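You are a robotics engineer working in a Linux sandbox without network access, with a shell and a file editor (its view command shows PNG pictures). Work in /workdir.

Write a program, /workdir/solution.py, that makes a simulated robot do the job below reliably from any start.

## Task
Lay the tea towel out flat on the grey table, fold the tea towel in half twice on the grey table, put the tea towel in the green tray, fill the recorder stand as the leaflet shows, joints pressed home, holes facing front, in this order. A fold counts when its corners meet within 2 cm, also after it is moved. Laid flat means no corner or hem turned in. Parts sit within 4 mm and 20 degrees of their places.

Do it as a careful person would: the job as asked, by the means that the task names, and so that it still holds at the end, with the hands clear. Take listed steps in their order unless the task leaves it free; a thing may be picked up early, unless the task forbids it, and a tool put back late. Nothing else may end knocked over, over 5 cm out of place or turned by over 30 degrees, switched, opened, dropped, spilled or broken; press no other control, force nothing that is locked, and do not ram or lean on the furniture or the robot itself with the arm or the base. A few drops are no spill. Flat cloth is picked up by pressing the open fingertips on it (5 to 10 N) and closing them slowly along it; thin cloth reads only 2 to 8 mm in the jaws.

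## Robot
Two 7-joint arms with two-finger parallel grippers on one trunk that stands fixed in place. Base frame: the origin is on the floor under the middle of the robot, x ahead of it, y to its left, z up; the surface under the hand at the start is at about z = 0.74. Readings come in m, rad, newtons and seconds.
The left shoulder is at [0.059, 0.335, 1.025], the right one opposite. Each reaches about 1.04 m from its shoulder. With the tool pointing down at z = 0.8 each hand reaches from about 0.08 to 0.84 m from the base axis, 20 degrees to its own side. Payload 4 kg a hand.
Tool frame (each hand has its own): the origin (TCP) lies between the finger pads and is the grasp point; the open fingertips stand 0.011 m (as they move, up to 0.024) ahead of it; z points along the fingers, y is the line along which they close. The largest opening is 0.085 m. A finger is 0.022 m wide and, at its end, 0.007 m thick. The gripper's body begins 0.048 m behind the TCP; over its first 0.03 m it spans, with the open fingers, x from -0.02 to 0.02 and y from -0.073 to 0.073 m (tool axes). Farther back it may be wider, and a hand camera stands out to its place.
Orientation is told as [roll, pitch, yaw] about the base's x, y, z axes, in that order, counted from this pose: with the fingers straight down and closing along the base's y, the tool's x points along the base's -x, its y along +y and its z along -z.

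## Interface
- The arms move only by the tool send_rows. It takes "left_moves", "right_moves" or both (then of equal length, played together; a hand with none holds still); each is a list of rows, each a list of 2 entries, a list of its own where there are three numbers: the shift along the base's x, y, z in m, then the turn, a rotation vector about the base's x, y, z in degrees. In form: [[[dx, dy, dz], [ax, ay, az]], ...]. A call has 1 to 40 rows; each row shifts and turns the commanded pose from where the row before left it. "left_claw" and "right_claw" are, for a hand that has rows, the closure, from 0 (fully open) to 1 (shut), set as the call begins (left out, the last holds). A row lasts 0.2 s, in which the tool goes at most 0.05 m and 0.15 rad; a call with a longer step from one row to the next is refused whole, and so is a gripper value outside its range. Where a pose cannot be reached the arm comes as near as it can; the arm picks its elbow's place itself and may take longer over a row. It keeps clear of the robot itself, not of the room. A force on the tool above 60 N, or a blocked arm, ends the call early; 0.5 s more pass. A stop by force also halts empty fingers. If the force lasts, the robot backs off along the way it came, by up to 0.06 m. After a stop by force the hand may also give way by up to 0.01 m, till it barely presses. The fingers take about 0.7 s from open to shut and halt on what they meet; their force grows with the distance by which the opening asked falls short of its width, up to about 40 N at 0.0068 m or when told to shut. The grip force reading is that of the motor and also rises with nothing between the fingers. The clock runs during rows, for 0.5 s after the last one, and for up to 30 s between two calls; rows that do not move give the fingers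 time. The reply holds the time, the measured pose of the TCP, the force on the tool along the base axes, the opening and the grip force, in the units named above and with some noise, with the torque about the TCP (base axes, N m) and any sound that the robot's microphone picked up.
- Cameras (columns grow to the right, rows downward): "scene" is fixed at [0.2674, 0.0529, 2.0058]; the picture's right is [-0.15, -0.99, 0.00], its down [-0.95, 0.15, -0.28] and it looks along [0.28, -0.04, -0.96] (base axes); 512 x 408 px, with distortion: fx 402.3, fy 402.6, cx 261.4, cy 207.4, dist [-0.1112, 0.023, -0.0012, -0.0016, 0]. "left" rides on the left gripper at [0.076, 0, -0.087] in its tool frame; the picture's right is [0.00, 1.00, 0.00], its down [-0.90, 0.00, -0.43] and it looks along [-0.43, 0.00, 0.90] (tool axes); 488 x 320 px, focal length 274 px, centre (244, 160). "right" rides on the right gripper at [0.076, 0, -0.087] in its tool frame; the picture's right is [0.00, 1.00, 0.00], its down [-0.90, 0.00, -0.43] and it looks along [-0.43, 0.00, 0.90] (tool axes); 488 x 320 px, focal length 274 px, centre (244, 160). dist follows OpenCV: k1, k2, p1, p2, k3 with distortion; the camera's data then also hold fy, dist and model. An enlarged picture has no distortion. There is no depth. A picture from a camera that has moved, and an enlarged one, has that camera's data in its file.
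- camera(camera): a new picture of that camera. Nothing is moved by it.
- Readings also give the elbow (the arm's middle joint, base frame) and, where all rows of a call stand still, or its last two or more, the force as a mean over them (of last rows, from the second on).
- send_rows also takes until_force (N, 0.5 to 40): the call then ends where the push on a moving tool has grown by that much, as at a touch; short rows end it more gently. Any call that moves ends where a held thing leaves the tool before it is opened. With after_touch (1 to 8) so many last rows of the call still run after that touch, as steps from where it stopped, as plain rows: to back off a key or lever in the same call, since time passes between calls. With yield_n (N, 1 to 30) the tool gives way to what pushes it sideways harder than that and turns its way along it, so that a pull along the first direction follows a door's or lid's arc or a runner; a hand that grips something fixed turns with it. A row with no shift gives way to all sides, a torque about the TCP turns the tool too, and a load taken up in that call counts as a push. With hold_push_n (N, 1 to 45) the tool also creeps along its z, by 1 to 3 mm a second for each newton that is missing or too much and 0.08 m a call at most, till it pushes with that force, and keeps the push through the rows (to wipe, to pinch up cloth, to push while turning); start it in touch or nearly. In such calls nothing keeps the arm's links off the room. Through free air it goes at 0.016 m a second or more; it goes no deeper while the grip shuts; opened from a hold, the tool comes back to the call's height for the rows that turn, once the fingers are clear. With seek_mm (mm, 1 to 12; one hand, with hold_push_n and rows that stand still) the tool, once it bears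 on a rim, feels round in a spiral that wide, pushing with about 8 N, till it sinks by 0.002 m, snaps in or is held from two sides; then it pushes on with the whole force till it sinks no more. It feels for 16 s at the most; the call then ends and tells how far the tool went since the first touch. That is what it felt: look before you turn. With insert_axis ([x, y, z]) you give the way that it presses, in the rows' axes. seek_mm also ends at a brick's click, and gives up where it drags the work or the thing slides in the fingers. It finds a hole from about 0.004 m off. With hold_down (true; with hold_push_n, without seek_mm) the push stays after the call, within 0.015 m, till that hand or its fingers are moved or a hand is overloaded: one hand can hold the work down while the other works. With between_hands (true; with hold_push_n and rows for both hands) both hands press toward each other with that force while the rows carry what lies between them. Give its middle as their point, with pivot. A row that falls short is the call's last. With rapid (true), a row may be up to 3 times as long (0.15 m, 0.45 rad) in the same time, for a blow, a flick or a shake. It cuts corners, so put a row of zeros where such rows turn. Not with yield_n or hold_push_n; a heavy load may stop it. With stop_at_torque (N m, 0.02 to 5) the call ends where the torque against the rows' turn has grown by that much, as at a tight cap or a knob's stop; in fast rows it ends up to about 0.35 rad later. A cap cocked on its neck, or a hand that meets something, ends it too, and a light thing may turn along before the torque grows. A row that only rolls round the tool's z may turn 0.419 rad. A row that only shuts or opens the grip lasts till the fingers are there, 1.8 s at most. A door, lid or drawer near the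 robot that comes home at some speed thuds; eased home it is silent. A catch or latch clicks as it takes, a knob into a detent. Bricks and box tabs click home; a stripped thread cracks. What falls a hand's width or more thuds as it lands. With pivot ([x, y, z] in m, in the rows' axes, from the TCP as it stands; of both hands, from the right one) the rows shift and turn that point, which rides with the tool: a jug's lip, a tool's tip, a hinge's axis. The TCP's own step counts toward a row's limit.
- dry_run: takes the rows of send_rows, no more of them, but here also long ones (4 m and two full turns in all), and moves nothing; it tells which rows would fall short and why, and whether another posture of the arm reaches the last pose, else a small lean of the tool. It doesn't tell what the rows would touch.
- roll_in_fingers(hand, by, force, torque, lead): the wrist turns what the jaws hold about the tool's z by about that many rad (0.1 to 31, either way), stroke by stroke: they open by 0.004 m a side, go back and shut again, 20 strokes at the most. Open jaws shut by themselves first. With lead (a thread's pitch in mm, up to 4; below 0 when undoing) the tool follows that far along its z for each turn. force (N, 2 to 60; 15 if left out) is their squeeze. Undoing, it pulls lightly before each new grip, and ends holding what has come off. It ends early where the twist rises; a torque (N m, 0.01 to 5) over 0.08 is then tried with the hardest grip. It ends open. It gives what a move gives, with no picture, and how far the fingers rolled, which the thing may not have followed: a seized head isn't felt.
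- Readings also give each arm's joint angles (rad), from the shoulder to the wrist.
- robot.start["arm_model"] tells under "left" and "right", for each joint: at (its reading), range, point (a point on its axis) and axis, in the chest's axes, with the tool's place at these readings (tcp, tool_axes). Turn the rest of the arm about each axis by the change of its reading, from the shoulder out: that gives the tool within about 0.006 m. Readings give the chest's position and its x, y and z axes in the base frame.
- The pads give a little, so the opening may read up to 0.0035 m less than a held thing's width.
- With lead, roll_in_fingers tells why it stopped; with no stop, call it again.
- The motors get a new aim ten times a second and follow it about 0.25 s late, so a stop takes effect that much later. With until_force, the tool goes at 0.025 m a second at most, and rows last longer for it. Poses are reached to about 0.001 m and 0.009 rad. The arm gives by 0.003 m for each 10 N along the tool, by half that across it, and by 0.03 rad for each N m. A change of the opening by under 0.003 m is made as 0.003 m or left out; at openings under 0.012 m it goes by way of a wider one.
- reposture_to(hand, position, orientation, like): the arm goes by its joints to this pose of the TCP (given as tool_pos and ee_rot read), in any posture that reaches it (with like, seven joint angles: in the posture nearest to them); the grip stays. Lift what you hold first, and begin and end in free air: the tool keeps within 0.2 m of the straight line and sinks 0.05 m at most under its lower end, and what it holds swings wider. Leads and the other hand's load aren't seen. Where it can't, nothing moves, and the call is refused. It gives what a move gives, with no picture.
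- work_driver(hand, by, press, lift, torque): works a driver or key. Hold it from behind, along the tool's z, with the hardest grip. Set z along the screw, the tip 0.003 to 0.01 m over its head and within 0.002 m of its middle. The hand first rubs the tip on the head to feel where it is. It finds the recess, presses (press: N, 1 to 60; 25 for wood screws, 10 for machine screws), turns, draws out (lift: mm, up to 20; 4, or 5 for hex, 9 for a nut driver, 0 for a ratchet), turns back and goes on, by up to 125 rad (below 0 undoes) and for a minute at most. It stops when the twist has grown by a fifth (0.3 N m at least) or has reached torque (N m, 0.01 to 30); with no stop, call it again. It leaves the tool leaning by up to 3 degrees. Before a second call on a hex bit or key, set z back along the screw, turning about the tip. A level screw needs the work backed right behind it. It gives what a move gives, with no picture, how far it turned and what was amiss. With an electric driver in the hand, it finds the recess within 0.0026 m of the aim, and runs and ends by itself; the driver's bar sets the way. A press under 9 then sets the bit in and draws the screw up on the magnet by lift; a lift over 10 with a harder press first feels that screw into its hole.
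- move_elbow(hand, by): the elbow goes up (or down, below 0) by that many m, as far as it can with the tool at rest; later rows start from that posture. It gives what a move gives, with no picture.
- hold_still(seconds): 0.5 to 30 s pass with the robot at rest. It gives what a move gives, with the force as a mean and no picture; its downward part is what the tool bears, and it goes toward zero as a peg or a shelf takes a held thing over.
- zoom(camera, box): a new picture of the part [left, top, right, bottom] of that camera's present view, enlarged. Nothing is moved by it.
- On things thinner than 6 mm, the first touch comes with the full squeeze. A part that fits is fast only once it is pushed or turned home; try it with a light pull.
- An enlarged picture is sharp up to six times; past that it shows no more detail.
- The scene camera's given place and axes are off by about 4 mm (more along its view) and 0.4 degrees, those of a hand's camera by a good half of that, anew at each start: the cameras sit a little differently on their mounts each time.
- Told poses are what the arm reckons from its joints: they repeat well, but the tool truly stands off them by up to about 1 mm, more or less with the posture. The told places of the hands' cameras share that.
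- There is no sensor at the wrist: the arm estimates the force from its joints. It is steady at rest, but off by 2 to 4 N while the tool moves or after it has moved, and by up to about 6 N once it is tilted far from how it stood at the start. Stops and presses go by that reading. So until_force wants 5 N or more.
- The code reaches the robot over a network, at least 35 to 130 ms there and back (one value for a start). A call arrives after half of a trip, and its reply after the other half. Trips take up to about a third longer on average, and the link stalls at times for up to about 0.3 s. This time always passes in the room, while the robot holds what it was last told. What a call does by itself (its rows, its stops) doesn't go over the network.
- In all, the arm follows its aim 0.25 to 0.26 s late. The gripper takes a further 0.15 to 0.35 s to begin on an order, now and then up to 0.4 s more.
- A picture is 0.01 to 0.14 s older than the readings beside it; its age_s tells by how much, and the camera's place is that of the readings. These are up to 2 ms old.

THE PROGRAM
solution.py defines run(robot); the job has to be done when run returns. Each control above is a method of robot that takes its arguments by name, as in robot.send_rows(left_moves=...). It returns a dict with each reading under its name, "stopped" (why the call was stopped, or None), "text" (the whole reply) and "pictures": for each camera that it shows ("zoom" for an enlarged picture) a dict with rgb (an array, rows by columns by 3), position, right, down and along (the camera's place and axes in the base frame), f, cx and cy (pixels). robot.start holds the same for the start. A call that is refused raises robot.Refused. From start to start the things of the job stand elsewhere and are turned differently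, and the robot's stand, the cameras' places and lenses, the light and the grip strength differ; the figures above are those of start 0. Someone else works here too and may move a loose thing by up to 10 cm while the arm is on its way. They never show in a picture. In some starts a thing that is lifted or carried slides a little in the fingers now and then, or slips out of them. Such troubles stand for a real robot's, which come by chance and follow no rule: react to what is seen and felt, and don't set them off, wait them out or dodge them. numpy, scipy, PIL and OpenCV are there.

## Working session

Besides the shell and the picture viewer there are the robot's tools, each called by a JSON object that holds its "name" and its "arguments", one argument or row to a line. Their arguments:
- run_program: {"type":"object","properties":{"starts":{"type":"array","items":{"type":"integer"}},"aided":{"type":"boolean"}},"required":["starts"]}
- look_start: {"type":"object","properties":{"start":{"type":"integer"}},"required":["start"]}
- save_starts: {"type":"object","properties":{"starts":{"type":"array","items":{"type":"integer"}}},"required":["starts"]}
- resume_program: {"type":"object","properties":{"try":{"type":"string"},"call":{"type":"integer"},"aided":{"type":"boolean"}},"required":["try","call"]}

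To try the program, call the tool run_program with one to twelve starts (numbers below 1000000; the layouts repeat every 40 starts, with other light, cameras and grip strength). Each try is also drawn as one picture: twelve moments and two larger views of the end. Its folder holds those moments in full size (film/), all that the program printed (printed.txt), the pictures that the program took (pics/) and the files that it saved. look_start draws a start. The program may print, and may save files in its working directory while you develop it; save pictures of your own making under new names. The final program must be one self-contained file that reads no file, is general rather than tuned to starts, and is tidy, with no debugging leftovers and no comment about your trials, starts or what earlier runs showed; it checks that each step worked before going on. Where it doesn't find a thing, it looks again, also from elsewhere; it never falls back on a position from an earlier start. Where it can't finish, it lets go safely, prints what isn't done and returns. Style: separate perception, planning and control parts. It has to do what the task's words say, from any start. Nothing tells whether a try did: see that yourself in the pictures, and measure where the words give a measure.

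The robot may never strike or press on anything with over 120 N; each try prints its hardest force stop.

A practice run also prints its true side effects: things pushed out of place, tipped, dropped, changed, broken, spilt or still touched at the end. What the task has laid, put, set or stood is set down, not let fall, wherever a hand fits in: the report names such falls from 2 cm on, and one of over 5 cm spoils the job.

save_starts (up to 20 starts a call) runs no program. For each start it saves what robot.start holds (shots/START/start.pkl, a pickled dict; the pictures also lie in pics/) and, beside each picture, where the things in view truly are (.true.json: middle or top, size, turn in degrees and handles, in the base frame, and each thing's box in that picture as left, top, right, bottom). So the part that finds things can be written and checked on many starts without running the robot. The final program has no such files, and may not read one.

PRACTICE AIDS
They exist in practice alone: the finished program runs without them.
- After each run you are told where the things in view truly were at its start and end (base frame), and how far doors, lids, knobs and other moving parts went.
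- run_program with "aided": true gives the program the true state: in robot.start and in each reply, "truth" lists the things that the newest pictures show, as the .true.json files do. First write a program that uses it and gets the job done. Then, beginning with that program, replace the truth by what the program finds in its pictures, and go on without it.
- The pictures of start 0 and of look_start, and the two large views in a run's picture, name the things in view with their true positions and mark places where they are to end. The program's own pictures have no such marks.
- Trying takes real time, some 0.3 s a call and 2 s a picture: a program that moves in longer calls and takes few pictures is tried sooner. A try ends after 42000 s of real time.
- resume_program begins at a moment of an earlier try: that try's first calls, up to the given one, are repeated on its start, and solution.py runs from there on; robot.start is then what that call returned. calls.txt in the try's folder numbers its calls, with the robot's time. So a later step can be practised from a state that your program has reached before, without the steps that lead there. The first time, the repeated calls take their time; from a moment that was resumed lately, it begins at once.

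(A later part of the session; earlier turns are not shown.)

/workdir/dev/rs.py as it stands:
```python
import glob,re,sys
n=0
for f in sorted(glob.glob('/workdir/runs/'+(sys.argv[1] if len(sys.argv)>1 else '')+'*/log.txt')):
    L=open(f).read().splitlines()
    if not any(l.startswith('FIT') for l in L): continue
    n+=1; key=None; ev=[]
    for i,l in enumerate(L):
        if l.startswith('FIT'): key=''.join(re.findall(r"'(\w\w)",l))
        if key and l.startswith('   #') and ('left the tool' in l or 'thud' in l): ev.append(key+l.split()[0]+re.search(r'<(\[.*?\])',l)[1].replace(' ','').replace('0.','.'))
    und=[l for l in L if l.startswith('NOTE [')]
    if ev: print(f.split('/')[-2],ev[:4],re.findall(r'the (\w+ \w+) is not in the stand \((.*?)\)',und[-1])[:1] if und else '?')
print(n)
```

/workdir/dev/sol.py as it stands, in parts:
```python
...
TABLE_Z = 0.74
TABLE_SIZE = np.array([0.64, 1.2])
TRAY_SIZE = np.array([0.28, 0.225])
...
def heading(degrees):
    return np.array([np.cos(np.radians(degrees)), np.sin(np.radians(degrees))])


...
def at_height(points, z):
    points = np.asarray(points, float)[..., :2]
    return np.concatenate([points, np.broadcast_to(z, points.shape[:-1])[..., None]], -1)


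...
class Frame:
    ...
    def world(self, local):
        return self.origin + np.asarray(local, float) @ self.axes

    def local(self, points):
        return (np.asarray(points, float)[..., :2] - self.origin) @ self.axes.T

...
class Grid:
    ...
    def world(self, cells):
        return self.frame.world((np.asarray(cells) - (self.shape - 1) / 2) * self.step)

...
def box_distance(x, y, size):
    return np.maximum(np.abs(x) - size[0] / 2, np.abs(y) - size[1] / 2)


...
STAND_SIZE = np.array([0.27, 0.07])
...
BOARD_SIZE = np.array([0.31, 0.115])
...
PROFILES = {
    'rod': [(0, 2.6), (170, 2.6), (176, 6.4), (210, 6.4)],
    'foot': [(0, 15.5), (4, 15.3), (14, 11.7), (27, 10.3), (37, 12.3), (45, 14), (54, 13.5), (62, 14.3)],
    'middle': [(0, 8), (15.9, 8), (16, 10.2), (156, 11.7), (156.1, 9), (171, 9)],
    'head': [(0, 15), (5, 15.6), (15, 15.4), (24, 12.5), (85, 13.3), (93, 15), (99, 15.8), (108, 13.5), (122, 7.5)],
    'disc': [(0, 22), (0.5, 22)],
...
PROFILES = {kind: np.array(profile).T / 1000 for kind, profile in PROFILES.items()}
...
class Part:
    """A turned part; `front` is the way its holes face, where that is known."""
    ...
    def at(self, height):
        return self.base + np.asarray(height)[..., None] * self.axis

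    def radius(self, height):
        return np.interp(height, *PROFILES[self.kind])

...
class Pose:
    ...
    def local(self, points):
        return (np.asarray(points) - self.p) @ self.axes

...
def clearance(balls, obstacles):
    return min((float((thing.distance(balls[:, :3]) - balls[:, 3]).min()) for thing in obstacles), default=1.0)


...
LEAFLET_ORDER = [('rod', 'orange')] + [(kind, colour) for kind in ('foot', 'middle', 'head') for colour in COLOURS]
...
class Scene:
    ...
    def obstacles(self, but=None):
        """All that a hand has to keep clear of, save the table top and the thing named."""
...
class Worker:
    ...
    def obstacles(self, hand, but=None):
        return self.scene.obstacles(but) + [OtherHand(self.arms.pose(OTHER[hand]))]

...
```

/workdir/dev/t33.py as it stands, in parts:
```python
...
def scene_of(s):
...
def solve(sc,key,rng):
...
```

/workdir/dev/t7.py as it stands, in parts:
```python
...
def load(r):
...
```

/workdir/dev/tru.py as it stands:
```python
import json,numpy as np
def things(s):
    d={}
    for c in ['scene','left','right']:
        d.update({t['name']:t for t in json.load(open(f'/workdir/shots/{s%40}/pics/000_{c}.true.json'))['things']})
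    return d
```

{"name": "resume_program", "arguments": {
  "try": "099_start105",
  "call": 165,
  "aided": true
}}

```text
start 105: the program ran to its end; ended at 631 s after 124 calls; force stops 0; side effects: none; picture: runs/104_start105/film.png
truly, at the start (base frame, m): tea towel middle [0.573, 0.159, 0.758], its own corners [[0.469, 0.091, 0.741], [0.55, 0.147, 0.741], [0.727, 0.188, 0.741], [0.507, 0.22, 0.741]], 30% lying open; towel tray top [0.467, 0.432, 0.744], turned -72.0 degrees; recorder stand middle [0.536, -0.023, 0.765], turned -61.0 degrees; cleaning rod middle [0.618, -0.34, 0.855], turned -96.0 degrees; cream foot joint middle [0.431, -0.258, 0.781], turned -96.0 degrees; red foot joint middle [0.36, -0.319, 0.781], turned -96.0 degrees; blue foot joint middle [0.367, -0.251, 0.781], turned -96.0 degrees; cream middle joint middle [0.487, -0.332, 0.835], turned -96.0 degrees; cream head joint middle [0.558, -0.271, 0.811], turned -96.0 degrees; red middle joint middle [0.551, -0.339, 0.835], turned -96.0 degrees; red head joint middle [0.494, -0.264, 0.811], turned -96.0 degrees; blue middle joint middle [0.622, -0.278, 0.835], turned -96.0 degrees; blue head joint middle [0.424, -0.325, 0.811], turned -96.0 degrees; drying board middle [0.491, -0.298, 0.759], turned -96.0 degrees; leaflet middle [0.821, -0.22, 0.873], turned -84.0 degrees; green tray middle [0.467, 0.432, 0.755], turned -72.0 degrees
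truly, at the end (base frame, m): tea towel middle [0.542, 0.341, 0.747], its own corners [[0.442, 0.403, 0.746], [0.442, 0.405, 0.747], [0.438, 0.393, 0.75], [0.44, 0.4, 0.745]], 26% lying open; grey table top [0.568, 0.114, 0.74], turned -84.0 degrees; towel tray top [0.553, 0.335, 0.744], turned -84.0 degrees; recorder stand middle [0.536, -0.023, 0.765], turned -61.0 degrees; cleaning rod middle [0.618, -0.34, 0.855], turned -96.0 degrees; cream foot joint middle [0.431, -0.258, 0.781], turned -96.0 degrees; red foot joint middle [0.36, -0.319, 0.781], turned -96.0 degrees; blue foot joint middle [0.367, -0.251, 0.781], turned -96.0 degrees; cream middle joint middle [0.487, -0.332, 0.835], turned -96.0 degrees; cream head joint middle [0.558, -0.271, 0.811], turned -96.0 degrees; red middle joint middle [0.551, -0.339, 0.835], turned -96.0 degrees; red head joint middle [0.494, -0.264, 0.811], turned -96.0 degrees; blue middle joint middle [0.622, -0.278, 0.835], turned -96.0 degrees; blue head joint middle [0.424, -0.325, 0.811], turned -96.0 degrees; drying board middle [0.491, -0.298, 0.759], turned -96.0 degrees; green tray middle [0.553, 0.335, 0.755], turned -84.0 degrees
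```

```bash
cd /workdir && python dev/tq.py 103; python dev/tq.py 104; cat dev/t33.py; cat src/55_scene.py; cat src/70_arms.py src/75_survey.py
```

```text
189 L29 end #87
105 L25 end #123
"""offline recorder planning on all layouts, with random drops"""
import sys,time,glob; sys.path.insert(0,'/workdir/dev')
import sol; from sol import *
from tru import things
sol.log=lambda *a:None
def scene_of(s):
    T=things(s); F=lambda n:Frame(np.array((T[n].get('centre') or T[n]['top'])[:2]),T[n]['yaw']+90)
    st=[f for f in glob.glob('/workdir/runs/09*/state.pkl') if int(f.split('start')[1].split('/')[0])%40==s]
    if st: sc=Scene(*[Frame(*f) for f in pickle.load(open(st[-1],'rb'))[2]])
    else:
        if not {'grey table','recorder stand','drying board'}<=set(T): return None
        T.setdefault('towel tray',dict(top=[.6,.35],yaw=-90))
        tb=F('grey table'); sc=Scene(tb,F('towel tray'),F('leaflet') if 'leaflet' in T else Frame(tb.world([.2,-.345]),tb.angle),F('recorder stand'),F('drying board'))
    for k,c in LEAFLET_ORDER:
        t=T.get('cleaning rod' if k=='rod' else f'{c} {k} joint')
        if not t: continue
        ax=UP if t['tilt']<30 else at_height(heading(t['yaw']),0.); p=Part(k,c,np.zeros(3),ax); p.base=np.array(t['centre'])-ax*p.length/2
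        if p.upright and k!='rod': p.front=at_height(heading(t['yaw']-90),0.)
        sc.loose[k,c]=p
    return sc
def solve(sc,key,rng):
    o=''
    for _ in range(10):
        p=sc.loose[key]; tr=plan_next_move(sc,p,180)
        if tr is None:
            apart={k:p.distance(q.base[None])[0] for k,q in sc.loose.items() if q is not p}
            if min(apart.values(),default=1)>.12: return o+'X'
            p=sc.loose[min(apart,key=apart.get)]; tr=plan_next_move(sc,p,180,to_seat=False); o+='n'
            if tr is None: return o+'X'
        if tr.seats: return o+('.' if tr.put.axes[2,0]>-.25 else ',')
        o+='u' if tr.target.upright else 'l'
        sc.loose[p.kind,p.colour]=replace(tr.target,front=at_height(heading(rng.uniform(0,360)),0.) if tr.target.upright and p.kind!='rod' else None)
    return o+'X'
def drop(sc,key,rng):
    p=sc.loose[key]; seat=sc.seat(*key)
    while True:
        c=p.base[:2]+rng.uniform(.2,1)*(seat.base-p.base)[:2]+rng.normal(0,.04,2); ax=at_height(heading(rng.uniform(0,360)),0.)
        z=max(sc.support(c+t*ax[:2]*p.length) for t in (-.3,0,.3))
        q=Part(*key,at_height(c,z+PROFILES[key[0]][1].max())-ax*p.length/2,ax); h=np.linspace(0,q.length,20)
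        if clearance(np.c_[q.at(h),q.radius(h)],sc.obstacles(key))>-.001 and box_distance(*sc.table.local(c),TABLE_SIZE)<-.02: sc.loose[key]=q; return q
if __name__=='__main__':
  mode=sys.argv[1]
  for s in range(int(sys.argv[2]),int(sys.argv[3])):
    sc=scene_of(s); rng=np.random.default_rng(s); t=time.time()
    if sc is None: continue
    o=[]; bad=LEAFLET_ORDER[0 if mode=='rod' else rng.integers(1,10)]
    for key in LEAFLET_ORDER:
        if key in sc.loose:
            if mode=='all': o.append(solve(sc,key,rng))
            elif key==bad: q=drop(sc,key,rng); o.append(key[0]+':'+solve(sc,key,rng)); o+=[str(sc.stand.local(q.middle).round(3)),'%.0f'%wrap(bearing(q.axis)-sc.stand.angle),'z%.3f'%q.base[2]]*('X' in o[-1]); break
            sc.loose.pop(key)
        sc.fitted.append(key)
        if mode=='all':
            try: assert pressing(sc,sc.seat(*key),180)
            except (Trouble,AssertionError): o[-1]+='P'
    print(s,''.join(o) if mode=='all' else ' '.join(o),'%.0fs'%(time.time()-t),end=' | ',flush=True)

SEAT_Z = {'rod': STAND_TOP_Z, 'foot': STAND_TOP_Z, 'middle': STAND_TOP_Z + 0.046, 'head': STAND_TOP_Z + 0.202}
LEAFLET_ORDER = [('rod', 'orange')] + [(kind, colour) for kind in ('foot', 'middle', 'head') for colour in COLOURS]


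@dataclass(eq=False)
class Scene:
    """What is known of the things on the table."""
    table: Frame
    tray: Frame
    leaflet: Frame
    stand: Frame
    board: Frame
    loose: dict = field(default_factory=dict)
    fitted: list = field(default_factory=list)

    def seat(self, kind, colour):
        """The part as it sits in the stand."""
        return Part(kind, colour, at_height(self.stand.world([SEAT_X[colour], 0]), SEAT_Z[kind]),
                    front=None if kind == 'rod' else at_height(-heading(self.stand.angle), 0.0))

    def support(self, place):
        """The height of the table, or of the board or stand that lies on it there."""
        for frame, size, top in ((self.board, BOARD_SIZE, BOARD_TOP_Z), (self.stand, STAND_SIZE, STAND_TOP_Z)):
            if box_distance(*frame.local(place), size) < 0.008:
                return top
        return TABLE_Z

    def parts(self, but=None):
        known = {**self.loose, **{key: self.seat(*key) for key in self.fitted}}
        return [part for key, part in known.items() if key != but]

    def search(self, pictures, key, grid):
        """Looks for a loose part in the pictures, away from the things that could be taken for it."""
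        places = grid.points.reshape(-1, 2)
        allowed = (box_distance(*self.leaflet.local(places).T, LEAFLET_SIZE) > -0.02) \
            & (box_distance(*self.table.local(places).T, TABLE_SIZE) < 0)
        for other in self.parts(key) + stand_discs(self.stand):
            if other.colour == key[1]:
                allowed &= other.distance(at_height(places, other.middle[2])) > 0.008
        return find_part(pictures, *key, grid, allowed.reshape(grid.shape), self.support)

    def obstacles(self, but=None):
        """All that a hand has to keep clear of, save the table top and the thing named."""
        things = room_blocks(self.table) + self.parts(but) + [
            Tent(self.leaflet, LEAFLET_SIZE, TABLE_Z + LEAFLET_HEIGHT), Block(self.stand, STAND_SIZE, STAND_TOP_Z),
            Block(self.board, BOARD_SIZE, BOARD_TOP_Z if self.loose or self.fitted else BOARD_TOP_Z + 0.21)]
        things += [Part('peg', 'black', at_height(self.stand.world([x, 0]), STAND_TOP_Z + 0.006)) for x in SEAT_X.values()]
        things += [Part('peg', 'wood', at_height(self.board.world([x, y]), BOARD_TOP_Z))
                   for x in np.arange(-2, 3) * 0.064 for y in (-0.034, 0.034)]
        return things + ([Block(self.tray, TRAY_SIZE, TRAY_RIM_Z)] if but != 'tray' else [])


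# ============================================================================
# Control
# ============================================================================

STILL = [[0, 0, 0], [0, 0, 0]]


class Arms:
    """Moves the hands through poses and takes their pictures."""

    def __init__(self, robot):
        self.robot, self.now = robot, robot.start
        self.mount = {hand: np.zeros(6) for hand in HANDS}
        self.grey = {hand: None for hand in HANDS}
        self.samples = {hand: [] for hand in HANDS}
        self.chains = {hand: Chain(robot.start['arm_model'][hand], robot.start['chest position']) for hand in HANDS}
        self.walls = room_blocks(Frame(np.array([1.0, 0.12]), 0))
        self.heard = ''
        self.calls = 0  # DBG

    def call(self, control, **arguments):
        try:
            return control(**arguments)
        except self.robot.Refused as refusal:
            raise Trouble(f'the robot refused: {refusal}') from refusal

    def pose(self, hand):
        axes = Rotation.from_euler('xyz', self.now[hand + '_ee_rot']).as_matrix() @ DOWN_AXES
        pose = Pose.of(self.now[hand + '_tool_pos'], axes)
        roll = np.degrees(self.now[hand + '_joint angles'][6])
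        return Pose.of(pose.p, axes, middle_yaw(hand, pose) - SIDE[hand] * roll)

    def gap(self, hand):
        return self.now[hand + '_finger_gap']

    def force(self, hand):
        return np.array(self.now[hand + '_ft_force'])

    def rows(self, legs, step):
        """Rows that take the hands together through legs, each a dict of poses by hand."""
        at = {hand: self.pose(hand) for hand in legs[0]}
        rows = {hand: [] for hand in at}
        for leg in legs:
            count = int(max(max(length(leg[h].p - at[h].p) / step, at[h].turn_to(leg[h]) / 8) for h in at)) + 1
            for hand in at:
                way = [at[hand].toward(leg[hand], t) for t in np.linspace(0, 1, count + 1)]
                rows[hand] += [[(b.p - a.p).tolist(), Rotation.from_matrix(b.axes @ a.axes.T).as_rotvec(degrees=True).tolist()]
                               for a, b in zip(way, way[1:])]
            at = leg
        return rows

    def send(self, rows, opening=None, **options):
        for first in range(0, len(next(iter(rows.values()))), 40):
            moves = {hand + '_moves': own[first:first + 40] for hand, own in rows.items()}
            claws = {hand + '_claw': float(np.clip(1 - opening / WIDEST, 0, 1)) for hand in rows if opening is not None}
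            self.now = self.call(self.robot.send_rows, **moves, **claws, **options)
            self.heard += str(self.now.get('heard') or '')
            self.calls += 1; self.truth = {**getattr(self, 'truth', {}), **{t['name']: t for t in self.now.get('truth') or []}}  # DBG
            log(f"   #{self.calls} t{self.now['time_s']:.0f}", *[f"{h[0]}{self.pose(h)} F{self.now[h + '_ft_force']} g{self.gap(h)} e{np.round(self.now[h + '_elbow'], 2).tolist()}" for h in rows], *options.values(), self.now.get('heard', ''), (self.now['stopped'] or '').split(':')[-1][:50], *[l for l in self.now['text'].splitlines() if 'leant' in l or 'first touch' in l])  # DBG
            if getattr(self, 'watch', 0): log('      C', *[(np.array(t['own_corners']) * 1000 - [0, 0, 740]).round().astype(int).tolist() + [t['top_z']] for t in self.now.get('truth') or [] if t['name'] == 'tea towel'])  # DBG
            if self.now['stopped']:
                break
        return self.now['stopped']

    def move(self, *legs, step=0.045, rest=0, **options):
        """Moves through the legs; returns why the move was stopped, if it was."""
        return self.send({hand: rows + [STILL] * rest for hand, rows in self.rows(legs, step).items()}, **options)

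    def arrived(self, leg, within=0.006):
        return all(length(self.pose(hand).p - pose.p) < within and self.pose(hand).turn_to(pose) < 600 * within
                   for hand, pose in leg.items())

    def go(self, *legs, step=0.045, **options):
        """A move through free air that has to arrive; an elbow that swings aside is raised on the way."""
        rows, least = self.rows(legs, step), 0
        while any(rows.values()):
            safe = {hand: self.chains[hand].safe_rows(self.now[hand + '_joint angles'], own, self.walls)
                    for hand, own in rows.items()}
            hand = min(safe, key=safe.get)
            count = max(safe[hand], least)
            if count and self.send({hand: own[:count] for hand, own in rows.items()}, **options):
                raise Trouble(self.now['stopped'])
            rows = {hand: own[count:] for hand, own in rows.items()}
            if rows[hand]:
                least = 1 if self.raise_elbow(hand) else 5
        if not self.arrived(legs[-1]):
            if not self.arrived(legs[-1], 0.03) or self.move(legs[-1], step=step) or not self.arrived(legs[-1]):
                log('SHORT', legs[-1], [l for l in self.now['text'].splitlines() if 'short' in l])  # DBG
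                raise Trouble('a hand did not get where it was sent')

    def raise_elbow(self, hand):
        """Returns whether the elbow went up."""
        pose = dict(position=self.now[hand + '_tool_pos'], orientation=self.now[hand + '_ee_rot'])
        with contextlib.suppress(Trouble):
            for angles in self.chains[hand].raising(self.now[hand + '_joint angles']):
                self.calls += 1; t0 = self.now['time_s']; q0 = self.now[hand + '_joint angles']  # DBG
                self.now = self.call(self.robot.reposture_to, hand=hand, like=angles.tolist(), **pose)
                log('   elbow', hand, q0[2], angles[2], np.abs(angles - self.now[hand + '_joint angles']).max(), 'dev', length(self.chains[hand].joints((angles + q0) / 2)[0][7] - self.chains[hand].joints(angles)[0][7]), self.now['time_s'] - t0, *[l for l in self.now['text'].splitlines() if 'leant' in l])  # DBG
                if self.now['stopped']:
                    break
        return abs(self.now[hand + '_joint angles'][2]) < 0.5

    def stay(self, hands, rows=1, **options):
        return self.send({hand: [STILL] * rows for hand in hands}, **options)

    def tune(self, hand, pictures):
        """Learns from these pictures and earlier ones how a camera sits and how it shows grey."""
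        self.samples[hand] = self.samples[hand][:5] + pictures
        self.mount[hand] = mount_error(self.samples[hand])
        self.grey[hand] = table_grey(self.samples[hand][:5])

    def tuned(self, hand, data):
        return Picture(data, self.mount[hand], self.grey[hand])

    def picture(self, hand):
        reply = self.call(self.robot.camera, camera=hand)
        self.keep(hand, reply)  # DBG
        return self.tuned(hand, reply['pictures'][hand])

    def close_up(self, hand, target, size):
        """An enlarged picture that shows at least `size` about the target."""
        seen = (self.pose(hand).local(target) - CAMERA_IN_TOOL) @ turned([0, -1, 0], CAMERA_TILT)
        half = PICTURE_SIZE / 2 * np.clip(FOCAL * size / seen[2] / PICTURE_SIZE[1], 1 / 6, 1)
        middle = np.clip(PICTURE_SIZE / 2 + FOCAL * np.array([seen[1], -seen[0]]) / seen[2], half, PICTURE_SIZE - half)
        reply = self.call(self.robot.zoom, camera=hand, box=[round(value) for value in (*(middle - half), *(middle + half))])
        self.keep(hand, reply)  # DBG
        return self.tuned(hand, reply['pictures']['zoom'])

    def keep(self, hand, reply):  # DBG
        self.calls += 1; self.truth = {**getattr(self, 'truth', {}), **{t['name']: t for t in reply.get('truth') or []}}  # DBG
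        KEEP.append(dict(next(iter(reply['pictures'].values())), hand=hand, call=self.calls, truth=self.truth, mount=self.mount.get(hand), grey=self.grey.get(hand), poses={h: (self.pose(h).p, self.pose(h).yaw, self.pose(h).lean, self.gap(h)) for h in HANDS}))  # DBG


SURVEY_VIEWS = [((0.6, 0.33), 80, 20, 0.48), ((0.6, 0.1), 280, 25, 0.5), ((0.68, 0.28), 180, 0, 0.5),
                ((0.45, 0.28), 180, 0, 0.5)]
SECOND_VIEWS = [((0.62, 0.4), 180, 0, 0.58), ((0.7, 0.16), 180, -8, 0.56), ((0.42, 0.2), 180, 0, 0.58)]
REST = {hand: Pose([0.45, 0.4 * SIDE[hand], 1.13], 180 + 90 * SIDE[hand]) for hand in HANDS}


def look_round(arms, views):
    """Pictures by both hands; each view is given for the left hand, and the right one mirrors it."""
    pictures = {hand: [] for hand in HANDS}
    for (x, y), yaw, tilt, distance in views:
        arms.go({hand: eye([x, y * SIDE[hand], TABLE_Z], 180 + (yaw - 180) * SIDE[hand], tilt, distance) for hand in HANDS})
        for hand in HANDS:
            pictures[hand].append(arms.picture(hand))
    return pictures


def survey(arms):
    """Tunes the hand cameras and finds the table and the large things on it."""
    for hand in HANDS:
        arms.raise_elbow(hand)
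    arms.go({hand: arms.pose(hand).at_z(1.1) for hand in HANDS}, opening=WIDEST)
    pictures = []
    for hand, own in look_round(arms, SURVEY_VIEWS).items():
        arms.tune(hand, own + [Picture(arms.robot.start['pictures'][hand])])
        pictures += [arms.tuned(hand, picture.data) for picture in own]
    for again in (True, False):
        table = find_table(pictures)
        things = [table and find(pictures, table) for find in (find_tray, find_leaflet, find_stand, find_board)]
        log('survey', table, things)  # DBG
        if None not in things:
            arms.walls = room_blocks(table)
            return Scene(table, *things)
        if again:
            pictures = sum(look_round(arms, SECOND_VIEWS).values(), [])
    raise Trouble('the table, tray, leaflet, stand or board was not found')


class Worker:
    """What the two jobs share: getting a hand about the table and looking at things."""

    def __init__(self, arms, scene):
        self.arms, self.scene = arms, scene

    def obstacles(self, hand, but=None):
        return self.scene.obstacles(but) + [OtherHand(self.arms.pose(OTHER[hand]))]

    def travel(self, hand, goal, balls=None, but=None, **options):
        balls = hand_balls(WIDEST) if balls is None else balls
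        way = route(hand, self.arms.pose(hand), goal, balls, self.obstacles(hand, but))
        if way is None:
            raise Trouble('there is no clear way for the hand')
        self.arms.go(*({hand: pose} for pose in way), **options)

    def look(self, hand, target, yaw, tilt, distance, size=None, screens=()):
        """A picture of the target by an empty hand, enlarged to a thing's size if that is given."""
        pose = viewpoint(hand, target, yaw, tilt, distance, self.obstacles(hand), screens)
        if pose is None:
            return None
        self.travel(hand, pose, opening=WIDEST)
        return self.arms.picture(hand) if size is None else self.arms.close_up(hand, target, size)
```

```bash
cd /workdir && python dev/rs.py 2>&1 | tail -40 | cut -c1-220
```

```text
030_start51 ['micr#160[.4631,-.0803,.9601]', 'micr#161[.46,-.082,1.0082]', 'hecr#200[.4595,-.0826,1.0402]'] ?
095_start150 ['focr#515[.5276,-.159,.8876]'] []
095_start154 ['roor#277[.694,.0366,1.1219]', 'roor#417[.6514,-.4335,.898]'] [('orange rod', 'stopped in row 6 (right hand')]
096_start41 ['hecr#540[.6967,-.3517,1.1086]'] [('cream head', 'stopped in row 4 (right hand')]
097_start55 ['here#753[.4767,-.2046,1.1912]', 'here#754[.4043,-.3047,1.0483]'] [('red head', 'it is not where it was seen')]
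097_start64 ['hecr#563[.6133,-.3746,1.1181]'] []
100_start179 ['hebl#779[.5238,-.2522,1.0675]'] []
100_start182 ['mibl#363[.551,-.1918,.9995]', 'hebl#468[.3694,.0735,.87]'] [('blue head', 'there is no room to take it')]
50
```

```bash
cd /workdir/dev && python build.py 2>/dev/null || (cd .. && python dev/build.py); cd /workdir/dev; (timeout 500 python t33.py drop 0 20 > /tmp/a.txt &  timeout 500 python t33.py drop 20 40 > /tmp/b.txt; wait); cat /tmp/a.txt /tmp/b.txt; echo; sed -n 140,272p ../src/50_reach.py; grep -n "PROFILES\|STAND_\|BOARD_\|SEAT_X" ../src/00_head.py ../src/20_scene.py ../src/40_parts.py | head -20
```

```text
0 head:lu. 9s | 1 middle:lu. 6s | 2 head:lu. 4s | 3 head:u. 2s | 4 head:lu. 6s | 5 head:lu. 7s | 6 middle:lu. 5s | 7 head:lu. 7s | 8 head:lu. 10s | 9 middle:lu. 4s | 10 head:nulu. 9s | 11 foot:lu. 10s | 12 middle:lu. 4s | 13 head:lu. 5s | 14 foot:lu. 9s | 15 head:lu. 10s | 16 middle:lu. 4s | 17 head:lu. 9s | 18 head:X [-0.079 -0.013] 48 z0.772 0s | 19 middle:u. 2s | 20 head:lu. 6s | 21 foot:lu. 4s | 22 head:lu. 5s | 23 foot:lu. 10s | 24 middle:lu. 5s | 25 middle:u. 1s | 26 head:nuX [-0.074 -0.052] 176 z0.756 1s | 27 foot:u. 1s | 28 middle:lu. 5s | 29 head:lu. 10s | 30 foot:u. 2s | 31 middle:u. 1s | 32 head:lu. 9s | 33 head:lu. 7s | 34 foot:lu. 9s | 35 foot:nulu. 10s | 36 middle:lu. 4s | 37 foot:u. 3s | 38 foot:lu. 6s | 39 head:lu. 5s | 
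class Block:
    """An upright box to keep clear of."""
    frame: Frame
    size: np.ndarray
    top: float

    def distance(self, points):
        return outside(*(np.abs(self.frame.local(points)) - np.asarray(self.size) / 2).T, points[:, 2] - self.top)


class Tent(Block):
    """A folded card that stands on its two long edges."""

    def distance(self, points):
        x, y = np.abs(self.frame.local(points)).T
        slope = unit([self.top - TABLE_Z, self.size[0] / 2])
        return outside(x * slope[0] + (points[:, 2] - self.top) * slope[1] - 0.01, y - self.size[1] / 2 - 0.01,
                       points[:, 2] - self.top)


class OtherHand:
    """The hand that stays where it is, with the margin that the robot keeps from it."""

    def __init__(self, pose):
        self.balls = placed(np.array([(0, 0, z, 0.085) for z in np.arange(-0.33, 0, 0.05)] + [(0.06, 0, -0.1, 0.07)]), pose)

    def distance(self, points):
        return (np.linalg.norm(points[:, None] - self.balls[:, :3], axis=2) - self.balls[:, 3]).min(1)


def clearance(balls, obstacles):
    return min((float((thing.distance(balls[:, :3]) - balls[:, 3]).min()) for thing in obstacles), default=1.0)


def room_blocks(table):
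    """The walls behind and to the right of the table, and the robot's own stand."""
    return [Block(Frame(table.world([TABLE_SIZE[0] / 2 + 0.5, 0]), table.angle), (1, 4), 3),
            Block(Frame(table.world([0, -TABLE_SIZE[1] / 2 - 0.5]), table.angle), (4, 1), 3),
            Block(Frame(np.zeros(2), 0), (0.35, 0.94), 0.75)]


class Chain:
    """An arm's joints, for foreseeing where its elbow goes."""

    def __init__(self, model, chest):
        self.zero, self.axes = np.array(model['at']), np.array(model['axis'], float)
        self.points = np.vstack([model['point'], model['tcp']]) + chest

    def joints(self, angles):
        points, axes = self.points.copy(), self.axes.copy()
        for i, angle in enumerate(np.degrees(angles - self.zero)):
            turn = turned(axes[i], angle)
            points[i + 1:] = points[i] + (points[i + 1:] - points[i]) @ turn.T
            axes[i + 1:] = axes[i + 1:] @ turn.T
        return points, axes

    def jacobian(self, angles):
        points, axes = self.joints(angles)
        return np.vstack([np.cross(axes, points[7] - points[:7]).T, axes.T])

    def safe_rows(self, angles, rows, walls):
        """How many of the rows can run before the elbow has swung too far aside or toward a wall."""
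        angles = np.array(angles, float)
        for count, (shift, turn) in enumerate(rows):
            for _ in range(2):
                angles += np.linalg.pinv(self.jacobian(angles), 0.01) @ np.r_[shift, np.radians(turn)] / 2
            shoulder, elbow, wrist = self.joints(angles)[0][[1, 3, 5]]
            aside = unit(np.cross(UP, wrist - shoulder))
            swing = (elbow - shoulder) @ aside
            room, best = (clearance(np.array([[*place, 0]]), walls) for place in (elbow, elbow - swing * aside))
            if abs(swing) > 0.15 or abs(angles[2]) > 0.8 or room < min(0.11, best - 0.025):
                return count
        return len(rows)

    def untwisting(self, angles):
        """Postures, all with the same tool pose, that take the twist out of the upper arm and so raise the elbow."""
        angles, count, postures = np.array(angles, float), int(abs(angles[2]) / 0.45) + 1, []
        step = -angles[2] / count / 10
        for _ in range(count):
            for _ in range(10):
                jacobian = self.jacobian(angles)
                angles += np.insert(np.linalg.pinv(np.delete(jacobian, 2, 1), 0.01) @ (-step * jacobian[:, 2]), 2, step)
            postures.append(angles.copy())
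        return postures

    def raising(self, angles):
        """Postures that raise the elbow; a shoulder that stands the other way round has to swing over for it."""
        postures = self.untwisting(angles)
        if all(self.joints(posture)[0][3, 2] > self.joints(angles)[0][3, 2] - 0.02 for posture in postures):
            return postures
        return self.untwisting(np.r_[wrap(np.array(angles[:3]) * [1, -1, 1] + [np.pi, 0, np.pi], np.pi), angles[3:]])[-1:]


def way_clearance(poses, balls, obstacles):
    """The least clearance along straight legs between poses."""
    steps = [a.toward(b, t) for a, b in zip(poses, poses[1:])
             for t in np.linspace(0, 1, int(length(b.p - a.p) / 0.012 + a.turn_to(b) / 8) + 2)]
    return clearance(np.concatenate([placed(balls, pose) for pose in steps]), obstacles)


def route(hand, start, goal, balls, obstacles):
    """Poses that lead up, across and down to the goal, no higher than need be; None if there is no way."""
    def climb(pose, z):
        return [eased(hand, pose.at_z(level)) for level in np.linspace(pose.p[2], z, int((z - pose.p[2]) / 0.09) + 2)[1:]]

    walls = obstacles[:2]
    beside_wall = min(clearance(placed(balls, pose), walls) for pose in (start, goal))
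    for bulge in (0, 0.1):
        for z in np.arange(max(start.p[2], goal.p[2]), 1.35, 0.025):
            up, down = climb(start, z), climb(goal, z)
            if None in up + down:
                break
            ends = [pose.shifted([0, bulge]) for pose in (up[-1], down[-1])]
            across = [eased(hand, ends[0].toward(ends[1], t)) for t in (np.linspace(0, 1, 5) if bulge else (0.25, 0.5, 0.75))]
            level = [up[-1], *across, down[-1]]
            if None not in across and way_clearance(level, balls, obstacles[2:]) > 0.022 \
                    and way_clearance(level, balls, walls) > min(0.022, beside_wall - 0.003):
                return [*up, *across, *down[::-1], goal]
    return None


def viewpoint(hand, target, yaw, tilt, distance, obstacles, screens=()):
    """A clear, reachable camera pose near the one asked for, with no screen before the target; None if there is none."""
    changes = sorted(itertools.product(range(-40, 41, 10), range(-30, 21, 5), range(0, 21, 4)),
                     key=lambda c: abs(c[0]) + 2 * abs(c[1]) + 2 * c[2])
    balls = hand_balls(WIDEST)
    for more_yaw, more_tilt, farther in changes:
        pose = unwound(hand, eye(target, yaw + more_yaw, tilt + more_tilt, distance + farther / 100))
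        sight = np.column_stack([np.linspace(target, pose.world(CAMERA_IN_TOOL), 30)[2:], np.full(28, 0.012)])
        if in_reach(hand, pose) and clearance(placed(balls, pose), obstacles) > 0.03 and clearance(sight, screens) > 0:
            return pose
    return None

../src/20_scene.py:134:STAND_SIZE = np.array([0.27, 0.07])
../src/20_scene.py:135:STAND_TOP_Z = TABLE_Z + 0.016
../src/20_scene.py:137:SEAT_X = {'cream': -0.105, 'red': -0.03, 'blue': 0.045, 'orange': 0.112}
../src/20_scene.py:144:    maps = [mosaic(pictures, grid, name, STAND_TOP_Z) for name in (*COLOURS, 'black')]
../src/20_scene.py:147:        apart = [np.hypot(x - SEAT_X[colour], y) for colour in COLOURS]
../src/20_scene.py:148:        edge = box_distance(x, y, STAND_SIZE)
../src/20_scene.py:158:BOARD_SIZE = np.array([0.31, 0.115])
../src/20_scene.py:159:BOARD_TOP_Z = TABLE_Z + 0.01
../src/20_scene.py:165:    wood = mosaic(pictures, grid, 'wood', BOARD_TOP_Z, merge=np.max)
../src/20_scene.py:166:    grey = mosaic(pictures, grid, 'table', BOARD_TOP_Z, merge=np.max)
../src/20_scene.py:169:        edge = box_distance(x, y, BOARD_SIZE)
../src/40_parts.py:3:PROFILES = {
../src/40_parts.py:11:PROFILES = {kind: np.array(profile).T / 1000 for kind, profile in PROFILES.items()}
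../src/40_parts.py:28:        return PROFILES[self.kind][0, -1]
../src/40_parts.py:53:        return np.interp(height, *PROFILES[self.kind])
../src/40_parts.py:113:        if part.kind == 'rod' and part.upright and part.base[2] < STAND_TOP_Z + 0.02:
../src/40_parts.py:177:    size, radius = PROFILES[kind][0, -1], np.median(PROFILES[kind][1])
../src/40_parts.py:180:    column = np.mean([filled(BOARD_TOP_Z + level) for level in levels], 0) - 0.5 * filled(BOARD_TOP_Z + size + 0.035)
../src/40_parts.py:181:    ring = lambda x, y, grow: share(np.abs(np.hypot(x, y) - PROFILES[kind][1, -1] - grow) < 0.002)
../src/40_parts.py:182:    rim = scores(grid, [filled(BOARD_TOP_Z + size)], lambda x, y: [ring(x, y, -0.003) - ring(x, y, 0.005)], 0.03, 0)
```

```bash
cd /workdir; sed -n 1,75p src/40_parts.py; grep -n "inspect\|plan \|TROUBLE" runs/100_start182/printed.txt | tail -8 | cut -c1-260; python - <<'E'
import pickle
print(pickle.load(open('/workdir/runs/100_start182/state.pkl','rb'))[2])
E
```

```text
# Height and radius in mm along each kind of turned part, from its lower end.
PROFILES = {
    'rod': [(0, 2.6), (170, 2.6), (176, 6.4), (210, 6.4)],
    'foot': [(0, 15.5), (4, 15.3), (14, 11.7), (27, 10.3), (37, 12.3), (45, 14), (54, 13.5), (62, 14.3)],
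    'middle': [(0, 8), (15.9, 8), (16, 10.2), (156, 11.7), (156.1, 9), (171, 9)],
    'head': [(0, 15), (5, 15.6), (15, 15.4), (24, 12.5), (85, 13.3), (93, 15), (99, 15.8), (108, 13.5), (122, 7.5)],
    'disc': [(0, 22), (0.5, 22)],
    'peg': [(0, 5), (28, 5)],
}
PROFILES = {kind: np.array(profile).T / 1000 for kind, profile in PROFILES.items()}
HOLE_HEIGHTS = {'foot': [0.047], 'middle': [0.029, 0.048, 0.067, 0.09, 0.11, 0.131], 'head': [0.079]}
HOLE_WIDTH = {'foot': 0.005, 'middle': 0.005, 'head': 0.01}
SEEN = 0.3


@dataclass(eq=False)
class Part:
    """A turned part; `front` is the way its holes face, where that is known."""
    kind: str
    colour: str
    base: np.ndarray
    axis: np.ndarray = field(default_factory=UP.copy)
    front: np.ndarray = None

    @property
    def length(self):
        return PROFILES[self.kind][0, -1]

    @property
    def upright(self):
        return self.axis[2] > 0.97

    @property
    def middle(self):
        return self.at(self.length / 2)

    @property
    def top(self):
        return self.at(self.length)

    @property
    def axes(self):
        """Columns: the front (or else some direction across the axis), the side, the axis."""
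        front = self.front if self.front is not None else np.array([-1.0, 0, 0]) if abs(self.axis[2]) > 0.7 else UP
        side = unit(np.cross(self.axis, front))
        return np.column_stack([np.cross(side, self.axis), side, self.axis])

    def at(self, height):
        return self.base + np.asarray(height)[..., None] * self.axis

    def radius(self, height):
        return np.interp(height, *PROFILES[self.kind])

    def moved(self, shift, turn=np.eye(3), about=None):
        about = self.middle if about is None else about
        return replace(self, base=about + turn @ (self.base - about) + shift, axis=turn @ self.axis,
                       front=None if self.front is None else turn @ self.front)

    def distance(self, points):
        height = (points - self.base) @ self.axis
        across = np.linalg.norm(points - self.at(height), axis=1)
        return outside(across - self.radius(height), np.abs(height - self.length / 2) - self.length / 2)

    def outline(self, camera):
        """Points on the part's outline as seen from the camera's place, and the outward direction at each."""
        height = (camera - self.base) @ self.axis
        toward = camera - self.at(height)
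        near, side = unit(toward), unit(np.cross(self.axis, toward))
        heights = np.linspace(0.003, self.length - 0.003, 12 if self.length > 0.01 else 0)
        radii = self.radius(heights)[:, None]
        grazing = np.minimum(radii / length(toward), 0.95)
        normals = [grazing * near + way * np.sqrt(1 - grazing ** 2) * side for way in (1, -1)]
        points = [self.at(heights) + radii * normal for normal in normals]
        arc = np.radians(np.linspace(-65, 65, 6))[:, None]
[(array([0.57700066, 0.05666478]), np.float64(-1.0)), (array([0.57054294, 0.38424064]), np.float64(9.358274222490218)), (array([ 0.77565378, -0.21724066]), 5.0), (array([ 0.46821317, -0.07345643]), 18.0), (array([ 0.43708106, -0.30994912]), -3.0)]
```

```bash
cd /workdir; ls runs/100_start182 | head; grep -a "inspect\|plan \|TROUBLE" runs/100_start182/log.txt | tail -6 | cut -c1-260; for r in 096_start41 097_start55 095_start154; do echo $r; grep -a "TROUBLE" runs/$r/log.txt | sort | uniq -c | cut -c1-200; grep -a "inspect" runs/$r/log.txt | tail -2 | cut -c1-260; done
```

```text
calls.txt
film
film.png
log.txt
pics
printed.txt
solution.py
state.pkl
views.pkl
inspect [blue head [0.372, -0.0486, 0.7552] tilt 89.5@20 front None] 1.03 ('T', [0.371, -0.048, 0.756], 90, -160.0)
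TROUBLE there is no room to take it
inspect [red head [0.4371, -0.2768, 0.8108] tilt 0.2@-128 front None] 1.03 ('T', [0.436, -0.277, 0.811], 0, 176.0)
plan Transfer(take=<[0.437, -0.2769, 0.8528] y338 l0@52>, put=<[0.4401, -0.0815, 1.061] y358 l0@0>, opening=np.float64(0.0456), target=[red head [0.4401, -0.0815, 1.019] tilt 0.0@0 front -162], room=0.014, seats=True)
inspect [cream head [0.5003, -0.2807, 0.8111] tilt 0.3@-121 front None] 1.0047 ('T', [0.5, -0.281, 0.811], 0, 176.0)
plan Transfer(take=<[0.5002, -0.2809, 0.8531] y336 l0@59>, put=<[0.3684, -0.1044, 1.061] y357 l0@-99>, opening=np.float64(0.0456), target=[cream head [0.3684, -0.1044, 1.019] tilt 0.0@0 front -163], room=0.014, seats=True)
096_start41
      1 TROUBLE it has been moved
      1 TROUBLE stopped in row 4 (right hand): the arm was blocked (forearm on something outside); the commanded pose is now the measured one
      1 TROUBLE stopped in row 6 (right hand): the held thing left the tool; the commanded pose is now the measured one
inspect [cream head [0.499, -0.0823, 0.7557] tilt 89.8@75 front None] 0.92 ('T', [0.499, -0.082, 0.755], 89, 77.0)
inspect [cream head [0.499, -0.082, 0.7553] tilt 89.4@75 front None] 1.03 ('T', [0.499, -0.082, 0.755], 89, 77.0)
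097_start55
     11 TROUBLE it is not where it was seen
      1 TROUBLE stopped in row 13 (right hand): the held thing left the tool; the commanded pose is now the measured one
      1 TROUBLE the corners have come apart
      1 TROUBLE the towel does not lie flat
inspect [red head [0.4411, -0.1467, 0.8171] tilt 0.1@-171 front None] 0.1881 ('T', [0.473, 0.009, 0.015], 89, 7.0)
inspect [cream head [0.5645, -0.3652, 0.8119] tilt 0.3@-83 front None] 1.0047 ('T', [0.563, -0.366, 0.811], 0, 153.0)
095_start154
      1 TROUBLE it is not in the fingers
     10 TROUBLE it is not where it was seen
      1 TROUBLE stopped in row 6 (right hand): the held thing left the tool; the commanded pose is now the measured one
      1 TROUBLE the corners do not meet
inspect [red head [0.4544, 0.1779, 0.801] tilt 0.0@-167 front -171] 1.0047 ('T', [0.456, 0.178, 0.801], 0, -172.0)
inspect [cream head [0.6129, 0.0039, 0.801] tilt 0.0@170 front -171] 1.03 ('T', [0.615, 0.004, 0.801], 0, -171.0)
```

```bash
cd /workdir; cat > dev/t37.py <<'E'
"""parts that have rolled against the stand, board, tray or leaflet"""
from t33 import *
def rolled(sc,key,rng,what):
    p=sc.loose[key]; R=PROFILES[key[0]][1].max()
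    for _ in range(2000):
        f,size={'stand':(sc.stand,STAND_SIZE),'board':(sc.board,BOARD_SIZE),'tray':(sc.tray,TRAY_SIZE)}[what]
        side=rng.choice([-1,1]) if what=='stand' else 1 if what=='board' else -1
        c=f.world([rng.uniform(-.5,.5)*size[0],side*(size[1]/2+R+rng.uniform(0,.004))]); ax=at_height(heading(f.angle+rng.choice([0,180])+rng.normal(0,2)),0.)
        q=Part(*key,at_height(c,TABLE_Z+R)-ax*p.length/2,ax); h=np.linspace(0,q.length,20)
        if clearance(np.c_[q.at(h),q.radius(h)],sc.obstacles(key))>-.001 and box_distance(*sc.table.local(c),TABLE_SIZE)<-.02: sc.loose[key]=q; return q
if __name__=='__main__':
  for s in range(int(sys.argv[2]),int(sys.argv[3])):
    sc=scene_of(s); rng=np.random.default_rng(s+100); t=time.time()
    if sc is None: continue
    o=[]; bad=LEAFLET_ORDER[rng.integers(1,10)]
    for key in LEAFLET_ORDER:
        if key in sc.loose:
            if key==bad:
                q=rolled(sc,key,rng,sys.argv[1])
                if q: o.append(key[0][0]+':'+solve(sc,key,rng)); o+=[str(sc.stand.local(q.middle).round(3))]*('X' in o[-1])
                break
            sc.loose.pop(key)
        sc.fitted.append(key)
    print(s,' '.join(o),end=' | ',flush=True)
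E
cd dev; (timeout 550 python t37.py stand 0 30 > /tmp/a.txt &  timeout 550 python t37.py board 0 24 > /tmp/b.txt; wait); cat /tmp/a.txt; echo; cat /tmp/b.txt; echo
```

```text
0 h:X [0.026 0.052] | 1 f:X [-0.038  0.054] | 2 m:nunuX [ 0.023 -0.05 ] | 3 m:nuX [-0.074 -0.047] | 4 h:X [0.052 0.052] | 5 f:X [0.133 0.051] | 6 m:lu. | 7 f:X [-0.006  0.053] | 8 f:X [0.036 0.051] | 9 m:X [0.092 0.05 ] | 10 m:X [0.003 0.05 ] | 11 m:X [-0.089 -0.049] | 12 f:nununuX [-0.001 -0.054] | 13 f:X [-0.094 -0.051] | 14 f:X [-0.097  0.052] | 15 m:X [0.028 0.049] | 16 f:X [ 0.102 -0.054] | 17 f:X [-0.092  0.053] | 18 m:lu. | 19 m:X [0.063 0.05 ] | 20 f:X [-0.12   0.052] | 21 f:X [-0.055  0.054] | 22 h:X [-0.088  0.052] | 23 f:X [-0.12   0.051] | 24 h:X [0.077 0.055] | 25 m:X [-0.002  0.048] | 26 f:X [ 0.119 -0.051] | 27 m:X [0.023 0.051] | 28 h:X [-0.008  0.053] | 29 m:nlnunuX [-0.072 -0.05 ] | 
0 h:nunuX [-0.037 -0.059] | 1 f:lu. | 2 m:nununununuX [ 0.054 -0.115] | 3 m:nunununuX [ 0.087 -0.145] | 4 h:lu. | 5 f:nulu. | 6 m:nununuX [-0.077 -0.149] | 7 f:nulu. | 8 f:nulu. | 9 m:nunununuX [-0.008 -0.184] | 10 m:nununuX [-0.053 -0.12 ] | 11 m:nunununununununununuX [-0.138 -0.146] | 12 f:lu. | 13 f:lu. | 14 f:lu. | 15 m:nununuX [ 0.127 -0.168] | 16 f:lu. | 17 f:lu. | 18 m:nununununuX [-0.057 -0.072] | 19 m:nunununununununununuX [ 0.058 -0.22 ] | 20 f:lu. | 21 f:lu. | 22 h:lu. | 23 f:lu. | 
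```

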